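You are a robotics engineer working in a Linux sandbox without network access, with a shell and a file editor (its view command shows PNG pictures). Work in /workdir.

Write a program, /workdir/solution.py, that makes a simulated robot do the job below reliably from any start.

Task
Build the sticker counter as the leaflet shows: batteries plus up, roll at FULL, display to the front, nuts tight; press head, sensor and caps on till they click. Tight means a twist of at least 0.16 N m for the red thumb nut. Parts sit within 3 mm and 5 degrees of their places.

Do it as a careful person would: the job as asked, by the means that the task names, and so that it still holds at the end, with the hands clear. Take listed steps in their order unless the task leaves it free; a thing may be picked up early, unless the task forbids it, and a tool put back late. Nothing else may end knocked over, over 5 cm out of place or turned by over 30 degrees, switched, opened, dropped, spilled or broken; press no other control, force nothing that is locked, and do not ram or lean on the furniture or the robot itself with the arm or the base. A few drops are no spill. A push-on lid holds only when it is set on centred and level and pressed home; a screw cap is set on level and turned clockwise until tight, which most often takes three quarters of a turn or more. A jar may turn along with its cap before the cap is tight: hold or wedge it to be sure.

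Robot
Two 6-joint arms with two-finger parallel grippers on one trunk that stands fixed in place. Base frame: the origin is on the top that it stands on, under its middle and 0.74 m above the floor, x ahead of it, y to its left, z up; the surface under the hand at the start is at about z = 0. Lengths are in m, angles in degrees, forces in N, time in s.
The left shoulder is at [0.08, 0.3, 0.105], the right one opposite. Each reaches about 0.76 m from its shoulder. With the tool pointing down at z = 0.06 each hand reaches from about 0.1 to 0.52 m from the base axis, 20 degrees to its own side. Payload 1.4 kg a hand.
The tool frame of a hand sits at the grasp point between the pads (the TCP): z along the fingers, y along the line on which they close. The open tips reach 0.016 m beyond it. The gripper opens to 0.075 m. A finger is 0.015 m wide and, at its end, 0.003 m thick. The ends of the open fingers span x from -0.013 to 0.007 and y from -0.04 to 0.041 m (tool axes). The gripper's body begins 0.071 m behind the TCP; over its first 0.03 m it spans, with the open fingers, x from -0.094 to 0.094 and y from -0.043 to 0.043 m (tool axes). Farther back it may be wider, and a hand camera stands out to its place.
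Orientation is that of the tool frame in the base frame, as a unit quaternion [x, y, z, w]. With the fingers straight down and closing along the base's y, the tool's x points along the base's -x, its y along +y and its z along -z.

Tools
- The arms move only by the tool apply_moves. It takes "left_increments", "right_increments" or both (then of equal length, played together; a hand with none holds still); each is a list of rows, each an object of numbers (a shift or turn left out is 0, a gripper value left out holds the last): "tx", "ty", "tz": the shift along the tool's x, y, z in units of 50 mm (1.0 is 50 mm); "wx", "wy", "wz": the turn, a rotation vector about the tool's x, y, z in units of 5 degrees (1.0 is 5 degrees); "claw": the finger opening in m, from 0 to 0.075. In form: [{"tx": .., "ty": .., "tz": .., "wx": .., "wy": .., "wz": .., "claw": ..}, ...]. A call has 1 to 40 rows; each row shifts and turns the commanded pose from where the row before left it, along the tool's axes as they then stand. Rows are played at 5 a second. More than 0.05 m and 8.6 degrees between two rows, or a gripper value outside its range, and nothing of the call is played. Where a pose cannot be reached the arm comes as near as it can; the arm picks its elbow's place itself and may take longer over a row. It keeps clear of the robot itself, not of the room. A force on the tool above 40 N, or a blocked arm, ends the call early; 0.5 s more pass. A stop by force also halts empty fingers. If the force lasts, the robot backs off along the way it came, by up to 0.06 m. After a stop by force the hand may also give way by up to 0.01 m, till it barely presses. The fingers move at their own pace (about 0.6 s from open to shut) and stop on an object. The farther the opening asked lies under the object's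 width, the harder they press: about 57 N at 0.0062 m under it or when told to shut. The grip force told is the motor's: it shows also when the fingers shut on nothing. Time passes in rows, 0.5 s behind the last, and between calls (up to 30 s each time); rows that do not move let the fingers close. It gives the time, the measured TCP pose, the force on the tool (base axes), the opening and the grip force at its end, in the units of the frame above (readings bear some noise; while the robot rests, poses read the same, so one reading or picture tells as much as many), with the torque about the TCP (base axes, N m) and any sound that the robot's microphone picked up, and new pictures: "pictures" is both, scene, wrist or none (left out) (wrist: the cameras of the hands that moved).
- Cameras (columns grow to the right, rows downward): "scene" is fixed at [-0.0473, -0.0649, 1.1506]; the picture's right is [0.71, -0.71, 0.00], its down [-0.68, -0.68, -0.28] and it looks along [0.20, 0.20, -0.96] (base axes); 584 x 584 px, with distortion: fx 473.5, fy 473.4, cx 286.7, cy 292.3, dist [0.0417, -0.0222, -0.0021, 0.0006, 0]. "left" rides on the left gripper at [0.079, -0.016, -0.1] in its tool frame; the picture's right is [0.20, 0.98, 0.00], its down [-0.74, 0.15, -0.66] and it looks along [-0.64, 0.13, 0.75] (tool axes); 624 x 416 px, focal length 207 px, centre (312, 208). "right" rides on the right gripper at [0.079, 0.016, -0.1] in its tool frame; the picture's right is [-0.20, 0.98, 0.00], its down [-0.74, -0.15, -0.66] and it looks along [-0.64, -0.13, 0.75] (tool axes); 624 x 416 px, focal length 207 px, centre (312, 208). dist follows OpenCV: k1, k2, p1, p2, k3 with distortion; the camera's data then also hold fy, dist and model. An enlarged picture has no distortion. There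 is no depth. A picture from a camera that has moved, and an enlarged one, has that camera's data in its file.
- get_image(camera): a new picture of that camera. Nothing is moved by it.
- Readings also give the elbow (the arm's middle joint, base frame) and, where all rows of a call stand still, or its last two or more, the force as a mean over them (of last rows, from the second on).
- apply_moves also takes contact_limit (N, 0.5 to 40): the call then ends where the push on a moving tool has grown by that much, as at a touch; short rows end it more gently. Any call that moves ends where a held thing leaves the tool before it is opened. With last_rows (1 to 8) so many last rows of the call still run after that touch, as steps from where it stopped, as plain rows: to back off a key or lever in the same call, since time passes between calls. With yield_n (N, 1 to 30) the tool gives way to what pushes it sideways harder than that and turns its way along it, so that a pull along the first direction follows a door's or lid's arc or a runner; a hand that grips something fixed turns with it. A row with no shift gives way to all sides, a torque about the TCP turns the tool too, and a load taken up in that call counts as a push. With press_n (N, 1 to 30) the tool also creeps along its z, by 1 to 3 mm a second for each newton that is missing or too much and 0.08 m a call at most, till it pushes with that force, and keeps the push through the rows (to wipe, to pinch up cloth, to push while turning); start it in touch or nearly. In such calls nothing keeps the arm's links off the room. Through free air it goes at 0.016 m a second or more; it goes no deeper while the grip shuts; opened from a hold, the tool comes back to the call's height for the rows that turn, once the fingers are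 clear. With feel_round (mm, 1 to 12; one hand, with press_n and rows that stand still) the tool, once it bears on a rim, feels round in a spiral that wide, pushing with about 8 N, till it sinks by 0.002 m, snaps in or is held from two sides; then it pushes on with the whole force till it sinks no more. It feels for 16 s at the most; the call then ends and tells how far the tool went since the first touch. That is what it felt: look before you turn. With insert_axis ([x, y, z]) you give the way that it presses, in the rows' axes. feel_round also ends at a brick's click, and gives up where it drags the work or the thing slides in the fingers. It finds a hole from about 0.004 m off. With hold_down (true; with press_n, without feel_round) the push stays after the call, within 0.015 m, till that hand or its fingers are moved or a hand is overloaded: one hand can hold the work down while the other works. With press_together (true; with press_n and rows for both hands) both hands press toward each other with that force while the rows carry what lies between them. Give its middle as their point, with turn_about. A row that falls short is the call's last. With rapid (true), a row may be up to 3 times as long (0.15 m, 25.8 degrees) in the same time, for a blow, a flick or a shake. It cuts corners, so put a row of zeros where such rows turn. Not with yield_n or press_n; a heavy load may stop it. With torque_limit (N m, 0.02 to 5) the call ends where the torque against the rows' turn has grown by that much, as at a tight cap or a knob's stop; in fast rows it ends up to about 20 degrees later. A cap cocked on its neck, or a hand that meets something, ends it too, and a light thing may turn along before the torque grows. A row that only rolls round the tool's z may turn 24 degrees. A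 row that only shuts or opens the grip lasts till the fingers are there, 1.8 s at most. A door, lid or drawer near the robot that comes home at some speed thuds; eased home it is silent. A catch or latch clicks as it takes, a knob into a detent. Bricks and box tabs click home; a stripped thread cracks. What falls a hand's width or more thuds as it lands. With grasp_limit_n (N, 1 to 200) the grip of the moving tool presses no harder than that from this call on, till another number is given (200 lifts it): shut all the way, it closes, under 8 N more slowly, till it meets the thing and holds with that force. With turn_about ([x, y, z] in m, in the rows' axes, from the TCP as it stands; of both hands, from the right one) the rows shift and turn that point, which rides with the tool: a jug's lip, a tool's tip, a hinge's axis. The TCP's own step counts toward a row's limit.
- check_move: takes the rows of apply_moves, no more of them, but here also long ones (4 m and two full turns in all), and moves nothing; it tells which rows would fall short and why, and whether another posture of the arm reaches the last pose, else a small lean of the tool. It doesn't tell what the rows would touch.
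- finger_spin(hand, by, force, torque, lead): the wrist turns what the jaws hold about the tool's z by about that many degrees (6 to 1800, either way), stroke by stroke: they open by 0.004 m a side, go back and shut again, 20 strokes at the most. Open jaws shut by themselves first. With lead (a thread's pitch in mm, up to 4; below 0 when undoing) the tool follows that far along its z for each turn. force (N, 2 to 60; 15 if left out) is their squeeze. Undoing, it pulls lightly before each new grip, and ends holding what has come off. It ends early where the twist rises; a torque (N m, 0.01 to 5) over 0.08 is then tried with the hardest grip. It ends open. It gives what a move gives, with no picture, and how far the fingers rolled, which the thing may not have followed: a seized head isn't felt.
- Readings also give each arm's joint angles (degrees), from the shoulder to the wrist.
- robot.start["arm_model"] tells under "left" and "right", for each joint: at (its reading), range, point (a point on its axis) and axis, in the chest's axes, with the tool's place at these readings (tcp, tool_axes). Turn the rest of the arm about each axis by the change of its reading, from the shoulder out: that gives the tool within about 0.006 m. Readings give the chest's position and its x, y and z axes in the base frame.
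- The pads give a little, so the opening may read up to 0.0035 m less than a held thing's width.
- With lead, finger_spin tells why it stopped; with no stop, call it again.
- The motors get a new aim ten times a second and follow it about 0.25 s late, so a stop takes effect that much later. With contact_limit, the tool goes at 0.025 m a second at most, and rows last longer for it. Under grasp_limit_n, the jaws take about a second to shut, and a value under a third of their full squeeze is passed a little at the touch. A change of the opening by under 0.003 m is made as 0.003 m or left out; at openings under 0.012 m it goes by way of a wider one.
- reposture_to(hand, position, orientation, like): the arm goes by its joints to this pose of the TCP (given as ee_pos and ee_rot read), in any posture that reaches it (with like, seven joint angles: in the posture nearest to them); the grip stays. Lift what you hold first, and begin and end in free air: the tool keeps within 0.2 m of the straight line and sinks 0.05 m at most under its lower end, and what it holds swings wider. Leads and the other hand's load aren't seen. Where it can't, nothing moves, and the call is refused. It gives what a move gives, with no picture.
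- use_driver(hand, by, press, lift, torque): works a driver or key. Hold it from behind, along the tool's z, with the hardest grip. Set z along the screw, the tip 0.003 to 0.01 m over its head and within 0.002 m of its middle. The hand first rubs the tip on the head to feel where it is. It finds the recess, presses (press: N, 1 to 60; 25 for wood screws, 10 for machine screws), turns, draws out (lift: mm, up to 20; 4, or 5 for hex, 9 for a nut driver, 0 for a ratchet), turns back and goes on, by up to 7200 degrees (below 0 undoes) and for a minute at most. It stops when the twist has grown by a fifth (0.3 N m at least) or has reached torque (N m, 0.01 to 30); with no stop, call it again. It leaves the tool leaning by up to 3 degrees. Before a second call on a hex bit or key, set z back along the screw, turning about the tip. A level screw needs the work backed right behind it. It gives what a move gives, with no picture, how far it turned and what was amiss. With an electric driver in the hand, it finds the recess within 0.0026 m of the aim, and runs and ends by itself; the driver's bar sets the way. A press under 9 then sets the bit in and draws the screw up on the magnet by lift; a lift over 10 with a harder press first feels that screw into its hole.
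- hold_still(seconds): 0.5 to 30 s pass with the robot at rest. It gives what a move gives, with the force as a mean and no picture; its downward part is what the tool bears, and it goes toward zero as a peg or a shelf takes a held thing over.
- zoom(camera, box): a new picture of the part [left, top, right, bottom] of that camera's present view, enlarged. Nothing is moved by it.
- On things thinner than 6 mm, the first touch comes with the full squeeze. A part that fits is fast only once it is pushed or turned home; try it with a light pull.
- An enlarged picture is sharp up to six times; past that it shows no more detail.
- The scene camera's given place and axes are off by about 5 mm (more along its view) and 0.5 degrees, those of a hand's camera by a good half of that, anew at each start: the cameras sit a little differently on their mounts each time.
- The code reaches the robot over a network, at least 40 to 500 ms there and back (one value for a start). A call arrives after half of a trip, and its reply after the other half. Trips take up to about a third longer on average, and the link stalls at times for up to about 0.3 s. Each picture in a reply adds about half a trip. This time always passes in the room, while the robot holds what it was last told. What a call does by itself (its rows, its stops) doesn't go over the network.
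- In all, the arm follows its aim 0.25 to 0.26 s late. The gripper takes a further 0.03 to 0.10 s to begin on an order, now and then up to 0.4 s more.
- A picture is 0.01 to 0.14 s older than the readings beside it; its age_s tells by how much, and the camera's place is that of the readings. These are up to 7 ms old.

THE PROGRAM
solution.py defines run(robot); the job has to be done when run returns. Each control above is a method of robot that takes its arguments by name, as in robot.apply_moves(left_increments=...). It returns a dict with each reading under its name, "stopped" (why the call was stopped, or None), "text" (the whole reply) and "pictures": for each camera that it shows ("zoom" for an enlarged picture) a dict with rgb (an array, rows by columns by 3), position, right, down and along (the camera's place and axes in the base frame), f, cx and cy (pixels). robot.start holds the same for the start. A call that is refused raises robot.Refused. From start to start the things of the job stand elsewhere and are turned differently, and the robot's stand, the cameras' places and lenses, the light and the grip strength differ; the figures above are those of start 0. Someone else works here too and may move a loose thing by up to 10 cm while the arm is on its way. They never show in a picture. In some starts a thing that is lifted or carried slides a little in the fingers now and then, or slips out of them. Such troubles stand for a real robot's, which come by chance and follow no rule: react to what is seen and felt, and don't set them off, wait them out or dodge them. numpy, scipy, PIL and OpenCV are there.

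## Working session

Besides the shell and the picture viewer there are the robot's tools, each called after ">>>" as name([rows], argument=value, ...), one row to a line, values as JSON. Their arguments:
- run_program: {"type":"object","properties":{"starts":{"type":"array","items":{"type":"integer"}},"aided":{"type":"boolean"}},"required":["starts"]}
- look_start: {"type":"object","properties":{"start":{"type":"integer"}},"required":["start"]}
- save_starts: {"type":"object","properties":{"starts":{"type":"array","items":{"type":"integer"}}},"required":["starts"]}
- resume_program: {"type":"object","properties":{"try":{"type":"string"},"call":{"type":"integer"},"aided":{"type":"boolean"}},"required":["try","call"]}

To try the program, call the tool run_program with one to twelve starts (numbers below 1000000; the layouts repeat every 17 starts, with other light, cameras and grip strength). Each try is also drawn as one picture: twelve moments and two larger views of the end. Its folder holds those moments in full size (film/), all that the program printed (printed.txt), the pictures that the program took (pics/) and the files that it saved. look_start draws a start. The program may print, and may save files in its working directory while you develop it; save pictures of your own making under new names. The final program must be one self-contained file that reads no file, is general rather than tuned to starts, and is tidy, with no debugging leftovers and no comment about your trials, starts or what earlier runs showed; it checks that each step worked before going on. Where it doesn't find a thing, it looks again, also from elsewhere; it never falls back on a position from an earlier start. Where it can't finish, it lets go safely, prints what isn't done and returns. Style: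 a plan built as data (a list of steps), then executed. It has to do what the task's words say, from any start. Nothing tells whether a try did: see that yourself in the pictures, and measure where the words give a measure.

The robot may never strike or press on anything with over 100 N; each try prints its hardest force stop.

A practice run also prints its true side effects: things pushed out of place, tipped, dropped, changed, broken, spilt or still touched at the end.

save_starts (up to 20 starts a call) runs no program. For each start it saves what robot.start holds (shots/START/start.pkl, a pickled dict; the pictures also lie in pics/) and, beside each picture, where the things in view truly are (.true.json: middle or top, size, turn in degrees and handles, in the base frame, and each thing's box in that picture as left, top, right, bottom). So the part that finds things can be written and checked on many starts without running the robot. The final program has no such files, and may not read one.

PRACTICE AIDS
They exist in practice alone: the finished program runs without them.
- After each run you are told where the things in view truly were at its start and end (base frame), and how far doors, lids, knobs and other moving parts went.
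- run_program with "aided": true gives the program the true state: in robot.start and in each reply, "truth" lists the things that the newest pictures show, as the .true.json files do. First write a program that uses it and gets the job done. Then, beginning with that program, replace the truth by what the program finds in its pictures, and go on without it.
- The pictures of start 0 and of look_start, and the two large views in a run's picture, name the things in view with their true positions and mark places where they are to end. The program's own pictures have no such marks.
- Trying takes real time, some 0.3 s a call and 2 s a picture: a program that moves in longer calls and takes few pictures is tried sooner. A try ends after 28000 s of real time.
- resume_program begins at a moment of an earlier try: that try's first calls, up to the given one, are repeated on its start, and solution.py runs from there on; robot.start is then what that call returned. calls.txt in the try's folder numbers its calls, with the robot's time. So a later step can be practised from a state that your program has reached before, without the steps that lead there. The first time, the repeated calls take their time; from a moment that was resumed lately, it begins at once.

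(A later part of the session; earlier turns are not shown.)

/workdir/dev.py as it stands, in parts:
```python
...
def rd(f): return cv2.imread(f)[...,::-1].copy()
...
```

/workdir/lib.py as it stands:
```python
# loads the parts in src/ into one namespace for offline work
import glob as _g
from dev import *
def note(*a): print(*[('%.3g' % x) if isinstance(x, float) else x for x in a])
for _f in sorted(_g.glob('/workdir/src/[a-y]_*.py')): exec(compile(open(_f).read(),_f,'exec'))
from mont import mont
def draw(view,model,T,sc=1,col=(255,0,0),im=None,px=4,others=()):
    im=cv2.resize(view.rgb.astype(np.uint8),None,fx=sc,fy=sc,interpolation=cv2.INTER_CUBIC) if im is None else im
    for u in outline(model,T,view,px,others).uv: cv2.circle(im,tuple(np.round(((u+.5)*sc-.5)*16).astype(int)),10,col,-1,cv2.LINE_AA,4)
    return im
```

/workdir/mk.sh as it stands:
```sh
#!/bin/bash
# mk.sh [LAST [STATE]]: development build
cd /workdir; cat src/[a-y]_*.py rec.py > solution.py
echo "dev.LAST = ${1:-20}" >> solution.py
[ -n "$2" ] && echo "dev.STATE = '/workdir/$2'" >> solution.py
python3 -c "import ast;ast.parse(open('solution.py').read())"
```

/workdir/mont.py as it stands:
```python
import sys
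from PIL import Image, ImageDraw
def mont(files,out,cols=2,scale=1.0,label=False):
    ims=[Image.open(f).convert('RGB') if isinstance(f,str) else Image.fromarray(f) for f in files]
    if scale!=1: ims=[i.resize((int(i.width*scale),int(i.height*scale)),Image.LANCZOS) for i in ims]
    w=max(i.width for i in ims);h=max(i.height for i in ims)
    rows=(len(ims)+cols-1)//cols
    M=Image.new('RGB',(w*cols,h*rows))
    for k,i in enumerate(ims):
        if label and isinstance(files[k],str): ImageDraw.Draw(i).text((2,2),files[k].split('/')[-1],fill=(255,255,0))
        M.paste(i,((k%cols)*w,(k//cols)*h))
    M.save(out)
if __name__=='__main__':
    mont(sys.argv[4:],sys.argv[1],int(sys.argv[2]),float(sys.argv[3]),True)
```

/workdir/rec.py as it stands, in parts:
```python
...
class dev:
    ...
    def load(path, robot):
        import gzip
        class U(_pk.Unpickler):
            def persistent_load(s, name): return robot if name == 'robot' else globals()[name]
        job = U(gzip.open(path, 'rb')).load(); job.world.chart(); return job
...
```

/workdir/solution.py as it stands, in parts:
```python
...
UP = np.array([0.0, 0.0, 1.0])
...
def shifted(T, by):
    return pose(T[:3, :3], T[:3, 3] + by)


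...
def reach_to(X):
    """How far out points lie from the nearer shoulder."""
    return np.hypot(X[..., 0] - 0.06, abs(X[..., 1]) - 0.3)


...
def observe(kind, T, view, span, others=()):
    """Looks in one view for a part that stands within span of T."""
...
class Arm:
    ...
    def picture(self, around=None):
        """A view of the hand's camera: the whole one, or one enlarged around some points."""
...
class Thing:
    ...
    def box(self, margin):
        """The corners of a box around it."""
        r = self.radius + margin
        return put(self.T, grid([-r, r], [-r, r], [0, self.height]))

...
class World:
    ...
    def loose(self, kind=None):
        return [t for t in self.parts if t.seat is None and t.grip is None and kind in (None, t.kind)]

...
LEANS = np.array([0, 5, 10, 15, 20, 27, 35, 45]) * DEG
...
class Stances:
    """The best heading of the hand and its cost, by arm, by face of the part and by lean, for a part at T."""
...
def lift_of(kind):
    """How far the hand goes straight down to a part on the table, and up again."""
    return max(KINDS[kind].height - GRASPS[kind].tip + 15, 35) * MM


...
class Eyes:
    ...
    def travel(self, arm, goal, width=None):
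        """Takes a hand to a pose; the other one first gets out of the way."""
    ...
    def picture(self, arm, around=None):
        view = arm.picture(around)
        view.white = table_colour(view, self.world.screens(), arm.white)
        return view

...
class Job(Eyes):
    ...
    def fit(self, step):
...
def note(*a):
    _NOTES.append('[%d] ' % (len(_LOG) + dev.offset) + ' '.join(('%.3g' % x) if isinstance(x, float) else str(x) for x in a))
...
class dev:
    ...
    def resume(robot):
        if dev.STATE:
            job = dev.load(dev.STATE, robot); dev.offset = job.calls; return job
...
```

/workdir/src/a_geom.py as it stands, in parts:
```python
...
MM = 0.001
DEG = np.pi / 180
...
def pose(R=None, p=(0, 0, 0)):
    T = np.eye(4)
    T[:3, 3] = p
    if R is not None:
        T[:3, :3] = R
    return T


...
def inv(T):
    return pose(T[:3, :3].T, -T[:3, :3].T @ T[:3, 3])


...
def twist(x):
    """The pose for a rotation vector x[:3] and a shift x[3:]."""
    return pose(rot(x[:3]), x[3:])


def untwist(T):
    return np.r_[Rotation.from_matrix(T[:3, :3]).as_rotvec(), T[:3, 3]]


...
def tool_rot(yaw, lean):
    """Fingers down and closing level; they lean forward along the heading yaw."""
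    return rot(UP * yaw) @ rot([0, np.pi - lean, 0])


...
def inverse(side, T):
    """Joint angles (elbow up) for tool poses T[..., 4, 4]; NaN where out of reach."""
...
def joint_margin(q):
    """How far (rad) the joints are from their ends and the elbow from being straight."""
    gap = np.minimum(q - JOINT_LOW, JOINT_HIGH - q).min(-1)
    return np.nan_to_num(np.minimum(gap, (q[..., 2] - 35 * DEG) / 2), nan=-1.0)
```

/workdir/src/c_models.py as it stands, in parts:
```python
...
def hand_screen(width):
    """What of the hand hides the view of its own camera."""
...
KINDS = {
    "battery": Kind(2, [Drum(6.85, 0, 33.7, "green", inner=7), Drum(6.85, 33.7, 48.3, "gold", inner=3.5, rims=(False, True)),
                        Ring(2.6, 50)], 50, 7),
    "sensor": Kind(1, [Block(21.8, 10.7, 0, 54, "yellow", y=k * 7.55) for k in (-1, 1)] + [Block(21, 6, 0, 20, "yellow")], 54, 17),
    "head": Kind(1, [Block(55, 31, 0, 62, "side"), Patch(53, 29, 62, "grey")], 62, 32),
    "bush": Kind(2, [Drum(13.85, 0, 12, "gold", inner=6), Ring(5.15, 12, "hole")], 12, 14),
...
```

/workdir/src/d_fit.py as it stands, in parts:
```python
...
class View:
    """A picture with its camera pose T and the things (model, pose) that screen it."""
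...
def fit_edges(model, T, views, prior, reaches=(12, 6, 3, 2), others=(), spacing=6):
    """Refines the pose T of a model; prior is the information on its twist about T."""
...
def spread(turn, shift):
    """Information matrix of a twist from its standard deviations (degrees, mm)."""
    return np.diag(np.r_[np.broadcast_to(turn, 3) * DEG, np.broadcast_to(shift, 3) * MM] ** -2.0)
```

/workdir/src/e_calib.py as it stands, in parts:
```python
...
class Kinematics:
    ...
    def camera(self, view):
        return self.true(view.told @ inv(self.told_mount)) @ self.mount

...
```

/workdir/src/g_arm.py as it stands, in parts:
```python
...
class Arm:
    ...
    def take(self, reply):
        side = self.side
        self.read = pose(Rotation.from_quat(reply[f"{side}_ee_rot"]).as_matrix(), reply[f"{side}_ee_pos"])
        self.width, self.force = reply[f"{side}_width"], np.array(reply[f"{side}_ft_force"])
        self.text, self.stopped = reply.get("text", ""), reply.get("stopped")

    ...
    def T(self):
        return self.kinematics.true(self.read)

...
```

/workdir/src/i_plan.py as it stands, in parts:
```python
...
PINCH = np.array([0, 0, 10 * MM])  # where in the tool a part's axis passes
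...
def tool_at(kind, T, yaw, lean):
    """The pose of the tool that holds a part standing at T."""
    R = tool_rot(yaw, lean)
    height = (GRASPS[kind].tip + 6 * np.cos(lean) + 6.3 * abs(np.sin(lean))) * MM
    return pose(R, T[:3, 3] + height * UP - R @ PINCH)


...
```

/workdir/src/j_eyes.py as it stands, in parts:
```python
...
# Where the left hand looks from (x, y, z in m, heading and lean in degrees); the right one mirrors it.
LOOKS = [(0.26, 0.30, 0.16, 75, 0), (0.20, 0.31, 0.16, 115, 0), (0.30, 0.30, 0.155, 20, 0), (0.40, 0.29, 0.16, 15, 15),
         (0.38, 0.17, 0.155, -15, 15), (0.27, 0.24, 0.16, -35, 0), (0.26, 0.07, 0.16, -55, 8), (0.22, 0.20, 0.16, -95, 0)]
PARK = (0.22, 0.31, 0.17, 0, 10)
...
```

```bash
cd /workdir; cut -c1-260 runs/008_start0/notes.txt; sed -n 20,26p /tmp/ps.txt
```

```text
[0]    route 0 short -2.0 ends 14.5 40.0 least 14.5
[1]    route 0 short -2.0 ends 19.1 39.0 least 19.1
[3]    mount left 0.95 [1.2 1.4 2.3]
[3]    route 0 short -13.7 ends 38.7 40.0 least 38.7
[4]    route 0 short -14.0 ends 40.0 39.0 least 39.0
[6]    mount right 0.52 [ 5.6  2.7 -4.3]
[6]    route 0 short -13.2 ends 38.2 40.0 least 38.2
[8]    mount right 0.93 [2.2 3.4 0.5]
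[8]    route 0 short -15.0 ends 40.0 40.0 least 40.0
[9]    route 0 short -15.0 ends 40.0 40.0 least 40.0
[11] Traceback (most recent call last):
  File "solution.py", line 1637, in run
    _run(_Rec(robot))
    ~~~~^^^^^^^^^^^^^
  File "solution.py", line 1579, in run
    job.survey()
    ~~~~~~~~~~^^
  File "solution.py", line 1356, in survey
    views = self.sweep()
  File "solution.py", line 1312, in sweep
    self.travel(arm, look_pose(arm, *look), 0.0)
    ~~~~~~~~~~~^^^^^^^^^^^^^^^^^^^^^^^^^^^^^^^^^
  File "solution.py", line 1298, in travel
    joints = route(self.world, mover, to, claw or 0.0, [(IDLE_HAND, idle.T)])
  File "solution.py", line 1115, in route
    raise Setback("a place is out of reach")
<run_path>.Setback: a place is out of reach

root         1  0.4  0.3  65392 13036 ?        S<Ll 02:37   0:26 /process_api --firecracker-init --addr 0.0.0.0:2024 --max-ws-buffer-size 32768 --block-local-connections --log-vsock-port 5002 --contro
USER       PID %CPU %MEM    VSZ   RSS TTY      STAT START   TIME COMMAND
root         1  0.4  0.3  66216 13744 ?        S<Ll 02:37   0:26 /process_api --firecracker-init --addr 0.0.0.0:2024 --max-ws-buffer-size 32768 --block-local-connections --log-vsock-port 5002 --contro
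USER       PID %CPU %MEM    VSZ   RSS TTY      STAT START   TIME COMMAND
```

```bash
cd /workdir; cat > t.py <<'EOF'
from lib import *
for l in LOOKS+[PARK,(.2,.31,.15,115,0),(.2,.31,.15,115,10),(.22,.31,.15,110,0),(.22,.31,.16,110,10),(.24,.31,.16,115,0),(.22,.31,.16,0,10)]:
    q=inverse('left',pose(tool_rot(l[3]*DEG,l[4]*DEG),l[:3]));print(l,q/DEG,joint_margin(q)/DEG)
EOF
sed -i 's/^def note(\*a)/class dev:\n    show=staticmethod(lambda *a:0)\ndef note(*a)/' lib.py; python3 t.py
```

```text
(0.26, 0.3, 0.16, 75, 0) [ 11.37 -11.78 107.14  84.64   0.   -63.63] 3.3571818267692923
(0.2, 0.31, 0.16, 115, 0) [ 22.33 -30.   118.44  91.57   0.   -92.67] -3.567291385212913
(0.3, 0.3, 0.155, 20, 0) [  3.06   2.37  95.36  82.28   0.   -16.94] 5.724431984877372
(0.4, 0.29, 0.16, 15, 15) [ -1.71  11.4   83.26  70.95   4.27 -16.17] 17.051576079195907
(0.38, 0.17, 0.155, -15, 15) [-22.12  12.28  83.38  69.46   1.84  -6.88] 18.543039056987396
(0.27, 0.24, 0.16, -35, 0) [-19.11  -2.14  98.73  83.41  -0.    15.89] 4.590358892068323
(0.26, 0.07, 0.16, -55, 8) [-49.37   9.96  84.89  77.19  -0.78   5.58] 10.811553397047238
(0.22, 0.2, 0.16, -95, 0) [-42.65 -12.5  107.69  84.8   -0.    52.35] 3.198813718651399
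(0.22, 0.31, 0.17, 0, 10) [  3.28 -22.64 111.32  81.34  -0.57   3.23] 6.660482032893274
(0.2, 0.31, 0.15, 115, 0) [ 22.33 -30.56 121.04  89.53   0.   -92.67] -1.5268636696950182
(0.2, 0.31, 0.15, 115, 10) [   9.79  -28.53  118.91   92.27    9.65 -105.43] -4.274229092190254
(0.22, 0.31, 0.15, 110, 0) [ 19.51 -25.59 118.56  87.02   0.   -90.49] 0.9787743921891365
(0.22, 0.31, 0.16, 110, 10) [   8.65  -23.66  114.     91.65    9.8  -101.52] -3.651109612924881
(0.24, 0.31, 0.16, 115, 0) [ 17.17 -21.85 114.11  87.73   0.   -97.83] 0.2669989301783388
(0.22, 0.31, 0.16, 0, 10) [  3.28 -23.18 113.97  79.22  -0.57   3.23] 8.778316610090648
```

```bash
cd /workdir; sed -i 's/(0.20, 0.31, 0.16, 115, 0)/(0.245, 0.31, 0.15, 110, 0)/' src/j_eyes.py; ./mk.sh 4
```

```text
(no output)
```

>>> run_program(starts=[0])

```text
start 0: the program ran to its end; ended at 237 s after 101 calls; force stops 0; side effects: none; picture: runs/009_start0/film.png
truly, at the start (base frame, m): sticker counter base middle [0.335, 0.12, 0.05], turned -90.0 degrees; brass thrust bush middle [0.496, 0.342, 0.006], turned 122.0 degrees; orange reel platter middle [0.211, 0.354, 0.018], turned 152.0 degrees; clear top flange middle [0.143, -0.033, 0.008], turned -82.0 degrees; brass thrust bush middle [0.125, 0.504, 0.006], turned -61.0 degrees; orange reel platter middle [0.162, 0.14, 0.018], turned 57.0 degrees; clear top flange middle [0.422, -0.355, 0.008], turned 110.0 degrees; full sticker roll middle [0.414, 0.369, 0.017], turned 142.0 degrees; empty card core middle [0.313, 0.314, 0.017], turned -179.0 degrees; white guide roller middle [0.49, -0.158, 0.018], turned 141.0 degrees; white guide roller middle [0.398, -0.116, 0.018], turned 159.0 degrees; white guide roller middle [0.474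, 0.012, 0.018], turned -135.0 degrees; green battery middle [0.334, -0.259, 0.025], turned -14.0 degrees; green battery middle [0.497, -0.091, 0.025], turned 116.0 degrees; red thumb nut middle [0.449, 0.221, 0.007], turned -154.0 degrees; red thumb nut middle [0.46, 0.141, 0.007], turned 175.0 degrees
truly, at the end (base frame, m): sticker counter base middle [0.335, 0.12, 0.05], turned -90.0 degrees; brass thrust bush middle [0.496, 0.342, 0.006], turned 122.0 degrees; orange reel platter middle [0.211, 0.354, 0.018], turned 152.0 degrees; clear top flange middle [0.143, -0.033, 0.008], turned -82.0 degrees; brass thrust bush middle [0.125, 0.504, 0.006], turned -61.0 degrees; orange reel platter middle [0.162, 0.14, 0.018], turned 57.0 degrees; clear top flange middle [0.422, -0.355, 0.008], turned 110.0 degrees; full sticker roll middle [0.414, 0.369, 0.017], turned 142.0 degrees; empty card core middle [0.313, 0.314, 0.017], turned -179.0 degrees; white guide roller middle [0.49, -0.158, 0.018], turned 141.0 degrees; white guide roller middle [0.398, -0.116, 0.018], turned 159.0 degrees; white guide roller middle [0.474, 0.012, 0.018], turned -135.0 degrees; green battery middle [0.206, 0.04, 0.007], turned 168.0 degrees; green battery middle [0.312, 0.14, 0.027], turned -106.0 degrees; red thumb nut middle [0.449, 0.221, 0.007], turned -154.0 degrees; red thumb nut middle [0.46, 0.141, 0.007], turned 175.0 degrees
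CRASH ^^^^^^^^^^^^^^^^^^^^^^^^^^^^^^^^^
  File "solution.py", line 1300, in travel
    raise Setback(f"the {mover.side} arm was stopped on its way")
<run_path>.Setback: the right arm was stopped on its way
```

```bash
cd /workdir; grep -v 'route 0 short -' runs/009_start0/notes.txt | cut -c1-260
```

```text
[3]    mount left 0.95 [1.2 1.4 2.3]
[6]    mount right 0.52 [ 5.6  2.7 -4.3]
[8]    mount right 0.93 [2.2 3.4 0.5]
[42]    base [335.2 119.9] -90 lllllrrr [ 3.  1.  1. 16.  5.  1.  1.  4.]
[42]    found platter [161.7 139.9] 0.74
[42]    found platter [211.3 354.9] 0.56
[42]    found flange [ 420.8 -353.6] 0.95
[42]    found flange [142.6 -33.9] 0.88
[42]    found roll [412.8 369.5] 0.81
[42]    found head [461.   80.3] 0.64
[42]    found sensor [356.3 -72.5] 0.74
[42]    found nut [448.5 221.3] 0.82
[42]    found nut [459.2 141.2] 0.77
[42]    found battery [ 334.2 -259. ] 0.93
[42]    found battery [495.8 -91.7] 0.88
[42]    found core [312.6 315.9] 0.89
[42]    found bush [494.3 342. ] 0.98
[42]    found bush [124.1 506. ] 0.85
[42]    found cap [234.1 -68.6] 0.91
[42]    found cap [ 145. -177.] 0.89
[42]    found cap [433.5 -66.7] 0.88
[42]    found roller [ 397.2 -116.1] 0.92
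[42]    found roller [ 487.3 -158.5] 0.91
[42]    found roller [472.8  12. ] 0.54
[42]    look at [211.3 354.9  18. ] left
[46]    inspect platter [211.3 354.9] 0.56 -> 0.80 [-1.   1.4]
[46]    look at [472.8  12.   18. ] left
[46]    route 2 short -3.4 ends 40.0 28.4 least 28.4
[49]    inspect roller [472.8  12. ] 0.54 -> 0.94 [1.2 1.4]
[49]    display left 1 0.23 px 8
[49]    display left 1 0.22 px 10
[49]    display left 1 0.22 px 8
[49]    display left 1 0.17 px 5
[49]    display left 1 0.22 px 8
[49]    display right -1 -0.01 px 5
[49]    display right -1 -0.01 px 4
[49]    head [461.   80.3] -160 evidence -1.9
[49] state 0 cpu 49 mem 528
[49] BATTERY 1
[49]    direct right 7.1 [27. 15. 45.]
[49]    chosen right 4.7 [20. 15. 60.] [200.  50.   0.]
[52]    hover 0.99 sup 0.67 [ 1.8 -0.1  1.3] [ 0.2 -0.7 -0. ]
[55]    settled 1 [-0.   0.4 -0.5] bias [-0.1  1.1  0.8]
[56]    gripped 13.2 moved [ 2.  -0.3 -0. ] F [-0.1 -0.1  2.5]
[57]    route 2 short -5.9 ends 35.5 40.0 least 30.9
[59]    in hand sup 0.54 n 249 [-0.2  0.8  0.1 -0.2  0.2  1.1]
[61]     right {'contact_limit': 4} stopped in row 3 (right hand): the force on the tool changed by as much as was asked; the commanded pose now lies on the row's line, as far along as the tool got F [ 0.  -1.2 -0.3] []
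[61]    down at [201.3  47.8   4. ]
[63]    direct left 1.3 [  0. -60. -15.]
[66]    hover 0.82 sup 0.55 [-0.6 -5.8  2.4] [ 0.3  0.7 -0. ]
[71]    settled 3 [-0.   0.2 -0.6] bias [-1.7 -1.3  0.3]
[72]    gripped 13.2 moved [ 0.1 -0.5 -0. ] F [-0.2 -0.6  1.2]
[73]    route 2 short -2.0 ends 40.0 7.4 least 7.4
[76]    in hand sup 0.52 n 246 [ 0.3  1.4  0.1 -1.9  0.5  1.2]
[76]    base sup 0.74 n 604 [-0.1 -0.3  0.1 -0.3  0.5  0.5]
[82]    settled 5 [-0.1 -0.4  0.2] bias [-1.  -0.1  0.1]
[83]     left {'contact_limit': 6} stopped in row 4 (left hand): the force on the tool changed by as much as was asked; the commanded pose now lies on the row's line, as far along as the tool got F [-1.4  1.8 -0.6] []
[83]    stopped at 44.6 [0.4 1.8]
[84]     left {'press_n': 10, 'insert_axis': [0.0131377969868221, 0.019583884879849436, 0.9997218962008113], 'feel_round': 4} None F [-1.1  0.3  5.6] ['the left tool went since the first touch: [0.0001, -0.0004, -0.0001]']
[84]    felt to 43.4 [1.6 1.5]
[85]     left {'press_n': 10, 'insert_axis': [-0.006250153754035299, 0.012712914667867174, 0.9998996536546548], 'feel_round': 4} None F [ 2.   0.5 10.7] ['the left tool went since the first touch: [0.0001, 0.0, -0.0001]']
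[85]    felt to 43.5 [0.2 2.3]
[86]     left {'press_n': 10, 'insert_axis': [-0.00790325463246538, 0.015061178900108073, 0.9998553392648127], 'feel_round': 4} None F [1.4 0.  9.7] ['the left tool went since the first touch: [0.0001, 0.0002, 0.0]']
[86]    felt to 43.7 [0.3 2. ]
[90] state 1 cpu 56 mem 529
[90] BATTERY 2
[90]    direct right 6.7 [27.  0. 75.]
[90]    chosen right 4.4 [ 0.  0. 60.] [220.   0.   0.]
[93]    hover 0.92 sup 0.61 [-1.   1.2  1.9] [-0.4 -0.2  0. ]
[98]    settled 3 [-0.5  0.1 -0.9] bias [-1.6 -0.6 -0.3]
[99]    gripped 13.2 moved [ 0.6 -0.8 -0.4] F [ 1.4 -0.4 -0.2]
[100]    route 2 short -11.4 ends 36.4 38.7 least 36.4
[101]     right {} stopped in row 23 (right hand): the held thing left the tool; the commanded pose is now the measured one F [-1.  -1.5 -0.7] ['heard: thud']
[101] Traceback (most recent call last):
  File "solution.py", line 1637, in run
    _run(_Rec(robot))
    ~~~~^^^^^^^^^^^^^
  File "solution.py", line 1583, in run
    job.fit(step)
    ~~~~~~~^^^^^^
  File "solution.py", line 1573, in fit
    self.put_down(carry)
    ~~~~~~~~~~~~~^^^^^^^
  File "solution.py", line 1508, in put_down
    self.travel(arm, shifted(tool_at(part.kind, carry.to, carry.yaw_to, carry.lean), lift))
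    ~~~~~~~~~~~^^^^^^^^^^^^^^^^^^^^^^^^^^^^^^^^^^^^^^^^^^^^^^^^^^^^^^^^^^^^^^^^^^^^^^^^^^^^
  File "solution.py", line 1300, in travel
    raise Setback(f"the {mover.side} arm was stopped on its way")
<run_path>.Setback: the right arm was stopped on its way
```

```bash
cd /workdir; ls runs/009_start0/*.jpg; python3 mont.py v/a.png 3 .85 runs/009_start0/s00{52,59,66,76,90}*.jpg
```

```text
runs/009_start0/s0052_001.jpg
runs/009_start0/s0059_002.jpg
runs/009_start0/s0066_003.jpg
runs/009_start0/s0076_004.jpg
runs/009_start0/s0076_005.jpg
runs/009_start0/s0090_006.jpg
runs/009_start0/s0093_007.jpg
```

View /workdir/v/a.png

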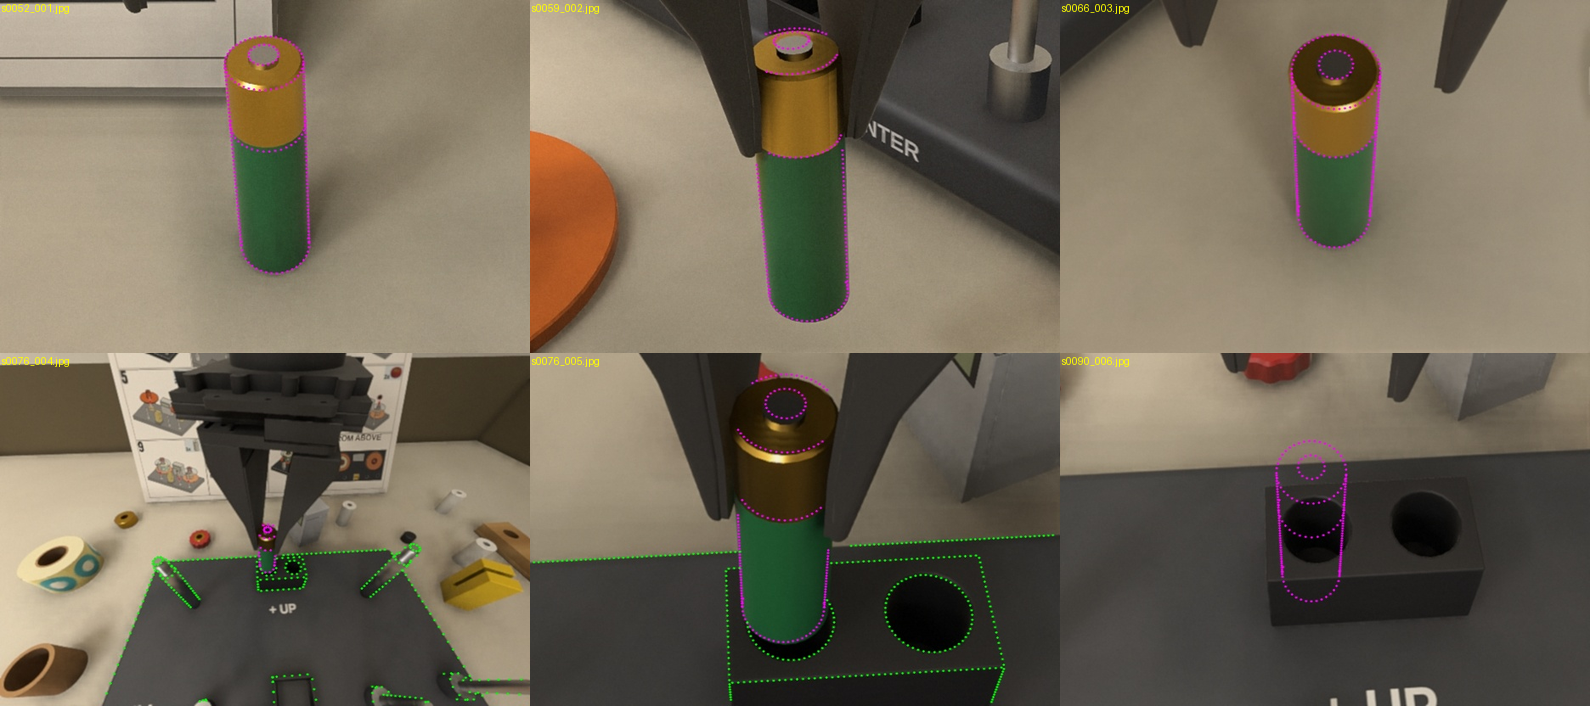

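```bash
cd /workdir; cat >> lib.py <<'EOF'
import gzip
def state(path):
    class U(pickle.Unpickler):
        def persistent_load(s,name): return None if name=='robot' else globals()[name]
    job=U(gzip.open(path,'rb')).load();return job
def views_of(d,job,first=0):
    """call number -> view, as the program had it"""
    st,log=load(d,False);A={a.side:a for a in job.arms};V={}
    for a in job.arms: a.take(st)
    for i,(n,kw,r) in enumerate(log):
        if isinstance(r,str): continue
        if 'left_ee_pos' in r:
            for a in job.arms: a.take(r)
        if n in('zoom','get_image') and kw['camera'] in A and i+1>=first:
            a=A[kw['camera']];p=list(r['pictures'].values())[0];v=View(dict(p,rgb=rd(p['file'])));v.arm=a;v.T=a.kinematics.camera(v);v.screens=[(hand_screen(a.width),inv(a.kinematics.mount))];v.tool=v.T@inv(a.kinematics.mount);v.width=a.width
            V[i+1]=v
    return V,log
def up(im): return np.ascontiguousarray(im[::-1,::-1])
U6=np.repeat([DEG,MM],3)
EOF
cat > t.py <<'EOF'
from lib import *
d='runs/009_start0';job=state(d+'/state01.pkl');V,log=views_of(d,job,50);ims=[]
M=KINDS['battery'].model
for n,lean in((59,20),(76,0)):
    v=V[n];g=inv(tool_at('battery',np.eye(4),0,lean*DEG));R=[]
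    for tilt in(-8,-4,0,4,8):
      for dz in(-3,0,3):
        for dx in(-3,0,3):
            f=fit_edges(M,v.tool@pose(None,PINCH)@twist(np.array([0,tilt,0,dx,0,dz])*U6)@pose(None,-PINCH)@g,[v],spread([5,5,.01],5),(4,2,1,1),spacing=4);R.append(f)
    R.sort(key=lambda f:-f.support)
    for f in R[:4]: print(n,'%.2f'%f.support,f.count,untwist(pose(None,-PINCH)@inv(v.tool)@f.T@inv(g)@pose(None,PINCH))/U6)
    ims.append(up(draw(v,M,R[0].T,2,px=6))[:,300:950])
mont(ims,'v/a.png',2,1)
for i in range(76,90): r=log[i][2];print(i+1,r.get('t'),r.get('left_ee_pos'),r.get('left_ee_rot'),r.get('left_ft_force'),r.get('left_moment'),r.get('left_width'),r.get('left_grip_force'),[l for l in r['text'].split('\n') if 'heard' in l])
EOF
python3 t.py
```

```text
59 0.74 268 [-0.24 -1.74  0.07  3.68  0.48 -1.14]
59 0.74 268 [-0.24 -1.74  0.07  3.68  0.48 -1.15]
59 0.63 262 [-0.45 -0.4   0.16  3.2   0.44 -1.71]
59 0.63 262 [-0.44 -0.41  0.14  3.21  0.45 -1.72]
76 0.59 260 [ 0.53 -0.69  0.02  3.59 -0.45 -5.51]
76 0.59 263 [ 0.52 -0.69 -0.    3.59 -0.45 -5.52]
76 0.58 259 [ 0.44 -1.51  0.03  3.24 -0.34 -3.7 ]
76 0.58 258 [ 0.41 -1.59  0.03  3.43 -0.39 -4.  ]
77 153.6 [0.375, 0.1352, 0.0958] [0.167, 0.986, -0.008, -0.003] [1.1, -0.3, -0.1] [-0.03, -0.01, -0.03] 0.0132 28.0 []
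78 154.5 [0.3767, 0.1345, 0.097] [0.166, 0.986, -0.009, -0.001] [-0.9, 0.3, -0.9] [0.04, 0.04, -0.02] 0.0132 27.9 []
79 155.3 [0.3766, 0.1348, 0.0974] [0.166, 0.986, -0.009, 0.0] [-0.6, -0.5, 0.4] [-0.03, -0.02, 0.01] 0.0132 28.4 []
80 156.2 [0.3763, 0.1341, 0.0975] [0.167, 0.986, -0.009, -0.001] [-0.4, 0.1, -0.1] [0.01, 0.04, 0.01] 0.0132 27.9 []
81 157.0 [0.3767, 0.1345, 0.0977] [0.167, 0.986, -0.009, 0.0] [0.9, 0.3, -0.9] [0.01, 0.0, 0.0] 0.0132 27.9 []
82 157.9 [0.3762, 0.135, 0.0971] [0.166, 0.986, -0.009, -0.001] [1.3, -0.1, 0.5] [-0.02, 0.01, 0.0] 0.0132 28.1 []
83 159.3 [0.3744, 0.1351, 0.0933] [0.167, 0.986, -0.009, -0.001] [-1.4, 1.8, -0.6] [0.03, 0.02, -0.02] 0.0132 28.1 []
84 176.6 [0.3754, 0.1357, 0.0922] [0.171, 0.985, -0.004, -0.01] [-1.1, 0.3, 5.6] [0.0, 0.04, 0.0] 0.0132 28.1 []
85 193.4 [0.3747, 0.1344, 0.0923] [0.17, 0.985, -0.005, -0.011] [2.0, 0.5, 10.7] [0.01, 0.03, -0.04] 0.0132 28.0 []
86 210.3 [0.3749, 0.1347, 0.0925] [0.17, 0.985, -0.007, -0.009] [1.4, 0.0, 9.7] [0.01, 0.03, -0.02] 0.0132 27.9 []
87 211.1 [0.3784, 0.133, 0.0933] [0.169, 0.986, -0.008, -0.004] [-1.6, 0.6, -0.1] [-0.01, 0.0, -0.01] 0.0132 28.4 []
88 212.6 [0.3789, 0.1318, 0.0932] [0.167, 0.986, -0.007, -0.002] [0.0, 0.0, 0.5] [-0.01, 0.0, -0.03] 0.0234 0.0 []
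89 213.8 [0.3783, 0.1325, 0.1217] [0.166, 0.986, -0.007, -0.001] [-0.4, -1.1, -0.1] [-0.01, 0.01, 0.0] 0.0234 0.1 []
90 None None None None None None None []
```

View /workdir/v/a.png

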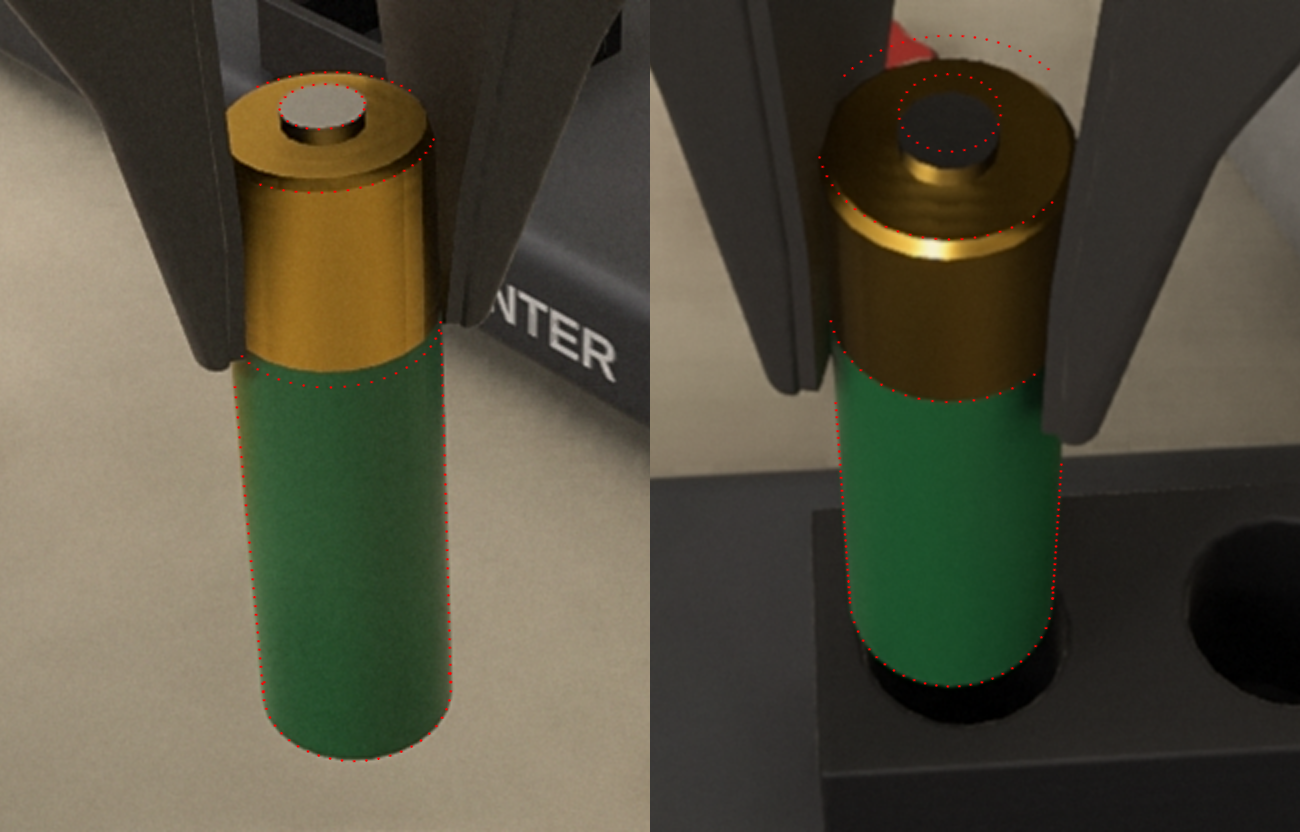

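```bash
cd /workdir; cat > x2.py <<'EOF'
def _run(robot):
    job=dev.resume(robot);out=[]
    for kind in KINDS:
        part=min(job.world.loose(kind),key=lambda p:abs(reach_to(p.T[:3,3])-.33))
        S=Stances(job.world,job.arms,part,shifted(part.T,UP*lift_of(kind)),.005,.03)
        for ls in([0,1,2,3],[5,6],[7]):
            c=S.cost[:,:,ls]+np.array(ls)*.3;a,f,l=np.unravel_index(c.argmin(),c.shape);l=ls[l]
            if np.isinf(c.min()): continue
            arm=job.arms[a]
            try: job.travel(arm,shifted(tool_at(kind,part.T,S.yaw[a,f,l],LEANS[l]),UP*lift_of(kind)),.075)
            except Setback as e: note(e);continue
            v=job.picture(arm,part.box(.004));s=observe(kind,part.T,v,.01);note(kind,arm.side,LEANS[l]/DEG,s.score,(s.fit.T-part.T)[:3,3]/MM);out.append((kind,len(_LOG),s.fit.T))
    _pk.dump(out,open('close.pkl','wb'))
EOF
./mk.sh 4 runs/009_start0/state00.pkl; cat x2.py >> solution.py
```

```text
(no output)
```

>>> resume_program(try="runs/009_start0", call=49)

```text
start 0: the program ran to its end; ended at 223 s after 74 calls; force stops 0; side effects: none; picture: runs/010_start0/film.png
truly, at the start (base frame, m): sticker counter base middle [0.335, 0.12, 0.05], turned -90.0 degrees; brass thrust bush middle [0.496, 0.342, 0.006], turned 122.0 degrees; orange reel platter middle [0.211, 0.354, 0.018], turned 152.0 degrees; clear top flange middle [0.143, -0.033, 0.008], turned -82.0 degrees; brass thrust bush middle [0.125, 0.504, 0.006], turned -61.0 degrees; orange reel platter middle [0.162, 0.14, 0.018], turned 57.0 degrees; clear top flange middle [0.422, -0.355, 0.008], turned 110.0 degrees; full sticker roll middle [0.414, 0.369, 0.017], turned 142.0 degrees; empty card core middle [0.313, 0.314, 0.017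], turned -179.0 degrees; white guide roller middle [0.49, -0.158, 0.018], turned 141.0 degrees; white guide roller middle [0.398, -0.116, 0.018], turned 159.0 degrees; white guide roller middle [0.474, 0.012, 0.018], turned -135.0 degrees; green battery middle [0.334, -0.259, 0.025], turned -14.0 degrees; green battery middle [0.497, -0.091, 0.025], turned 116.0 degrees; red thumb nut middle [0.449, 0.221, 0.007], turned -154.0 degrees; red thumb nut middle [0.46, 0.141, 0.007], turned 175.0 degrees
truly, at the end (base frame, m): sticker counter base middle [0.335, 0.12, 0.05], turned -90.0 degrees; brass thrust bush middle [0.496, 0.342, 0.006], turned 122.0 degrees; orange reel platter middle [0.211, 0.354, 0.018], turned 152.0 degrees; clear top flange middle [0.143, -0.033, 0.008], turned -82.0 degrees; brass thrust bush middle [0.125, 0.504, 0.006], turned -61.0 degrees; orange reel platter middle [0.162, 0.14, 0.018], turned 57.0 degrees; clear top flange middle [0.422, -0.355, 0.008], turned 110.0 degrees; full sticker roll middle [0.414, 0.369, 0.017], turned 142.0 degrees; empty card core middle [0.313, 0.314, 0.017], turned -179.0 degrees; white guide roller middle [0.49, -0.158, 0.018], turned 141.0 degrees; white guide roller middle [0.398, -0.116, 0.018], turned 159.0 degrees; white guide roller middle [0.474, 0.012, 0.018], turned -135.0 degrees; green battery middle [0.334, -0.259, 0.025], turned -14.0 degrees; green battery middle [0.497, -0.091, 0.025], turned 116.0 degrees; red thumb nut middle [0.449, 0.221, 0.007], turned -154.0 degrees; red thumb nut middle [0.46, 0.141, 0.007], turned 175.0 degrees
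```

```bash
cd /workdir; ls runs | tail -2; d=$(ls -d runs/* | tail -1); grep -v 'route' $d/notes.txt | cut -c1-260; ls $d/pics | head -5; head -3 $d/calls.txt
```

```text
009_start0
010_start0
[52] battery right 0 0.947 [-1.5  1.2  2.7]
[54] battery right 27 0.99 [-0.5  1.1  1.3]
[56] battery right 45 0.883 [0.2 1.1 0.4]
[58] sensor right 0 0.822 [-1.1  1.5 -0. ]
[61] sensor left 27 0.812 [ 0.  -3.2  2.3]
[63] sensor left 45 0.819 [-1.5 -4.7 -0.8]
[65] head left 15 0.334 [ 0.7 -0.5 -3.9]
[67] head left 27 0.767 [ 2.4 -0.7 -0.3]
[69] head left 45 0.464 [ 2.7  0.3 -1.1]
[71] bush left 0 0.636 [ 1.9  1.5 -0.8]
[73] bush left 27 0.812 [ 1.1  0.6 -0.9]
[75] bush left 45 0.979 [ 1.2  2.7 -0.8]
[77] platter left 0 0.746 [-0.1 -4.5  2.8]
[80] platter right 27 0.0461 [-5.8  1.9  0.6]
[82] platter right 45 0.103 [ 1.   4.5 -1. ]
[85] roll left 0 0.761 [-0.3  1.9  0.2]
[87] roll left 27 0.751 [0.7 0.  0.1]
[89] roll left 45 0.651 [ 0.6  0.3 -0.5]
[91] core left 0 0.964 [ 0.7 -1.2 -0.4]
[93] core left 27 0.981 [-0.1 -0.9 -0.4]
[95] core left 45 0.97 [-0.8  0.2 -0.5]
[98] flange right 0 0.948 [ 0.5 -2.3 -1.1]
[100] flange right 27 0.925 [ 2.6 -1.2 -1.3]
[102] flange right 45 0.885 [ 2.9 -1.5 -1.4]
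[105] nut left 0 0.649 [-0.8 -1.1  2.1]
[107] nut left 27 0.743 [-0.6  1.4  1. ]
[109] nut left 45 0.768 [-0.9  3.2  0.3]
[112] roller right 0 0.875 [ 0.3 -0.5  1. ]
[114] roller right 27 0.617 [1.6 0.6 0.2]
[116] roller right 45 0.468 [ 3.1  1.6 -0.6]
[119] cap left 0 0.946 [-1.  -2.4  5.5]
[121] cap left 27 0.978 [-1.2 -3.   5.6]
[123] cap left 45 0.872 [-1.5 -2.4  4.7]
061_zoom.json
061_zoom.png
065_zoom.json
065_zoom.png
067_zoom.json
1 1.9 s apply_moves
2 3.3 s apply_moves
3 3.5 s zoom
```

```bash
cd /workdir; ls runs/010_start0/pics | tr '\n' ' '; python3 - <<'EOF'
import glob,cv2,numpy as np
from mont import mont
F=sorted(glob.glob('runs/010_start0/pics/*zoom.png'))
print(len(F))
EOF
```

```text
061_zoom.json 061_zoom.png 065_zoom.json 065_zoom.png 067_zoom.json 067_zoom.png 070_zoom.json 070_zoom.png 072_zoom.json 072_zoom.png 076_zoom.json 076_zoom.png 078_zoom.json 078_zoom.png 081_zoom.json 081_zoom.png 083_zoom.json 083_zoom.png 086_zoom.json 086_zoom.png 089_zoom.json 089_zoom.png 091_zoom.json 091_zoom.png 093_zoom.json 093_zoom.png 096_zoom.json 096_zoom.png 099_zoom.json 099_zoom.png 102_zoom.json 102_zoom.png 105_zoom.json 105_zoom.png 108_zoom.json 108_zoom.png 110_zoom.json 110_zoom.png 112_zoom.json 112_zoom.png 114_zoom.json 114_zoom.png 116_zoom.json 116_zoom.png 120_zoom.json 120_zoom.png 122_zoom.json 122_zoom.png 124_zoom.json 124_zoom.png 128_zoom.json 128_zoom.png 130_zoom.json 130_zoom.png 132_zoom.json 132_zoom.png 136_zoom.json 136_zoom.png 138_zoom.json 138_zoom.png 140_zoom.json 140_zoom.png 144_zoom.json 144_zoom.png 146_zoom.json 146_zoom.png 148_zoom.json 148_zoom.png 34
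```

```bash
cd /workdir; python3 - <<'EOF'
import glob,cv2,numpy as np
from mont import mont
F=sorted(glob.glob('runs/010_start0/pics/*zoom.png'))[1:]
I=[cv2.imread(f)[::-1,::-1,::-1][:,104:520].copy() for f in F]
o=[0,1,2,9,10,11,24,25,26,27,28,29,30,31,32,18,19,20]
mont([I[i] for i in o],'v/a.png',6,.8)
mont([I[i] for i in range(33) if i not in o],'v/b.png',6,.8)
EOF
```

```text
(no output)
```

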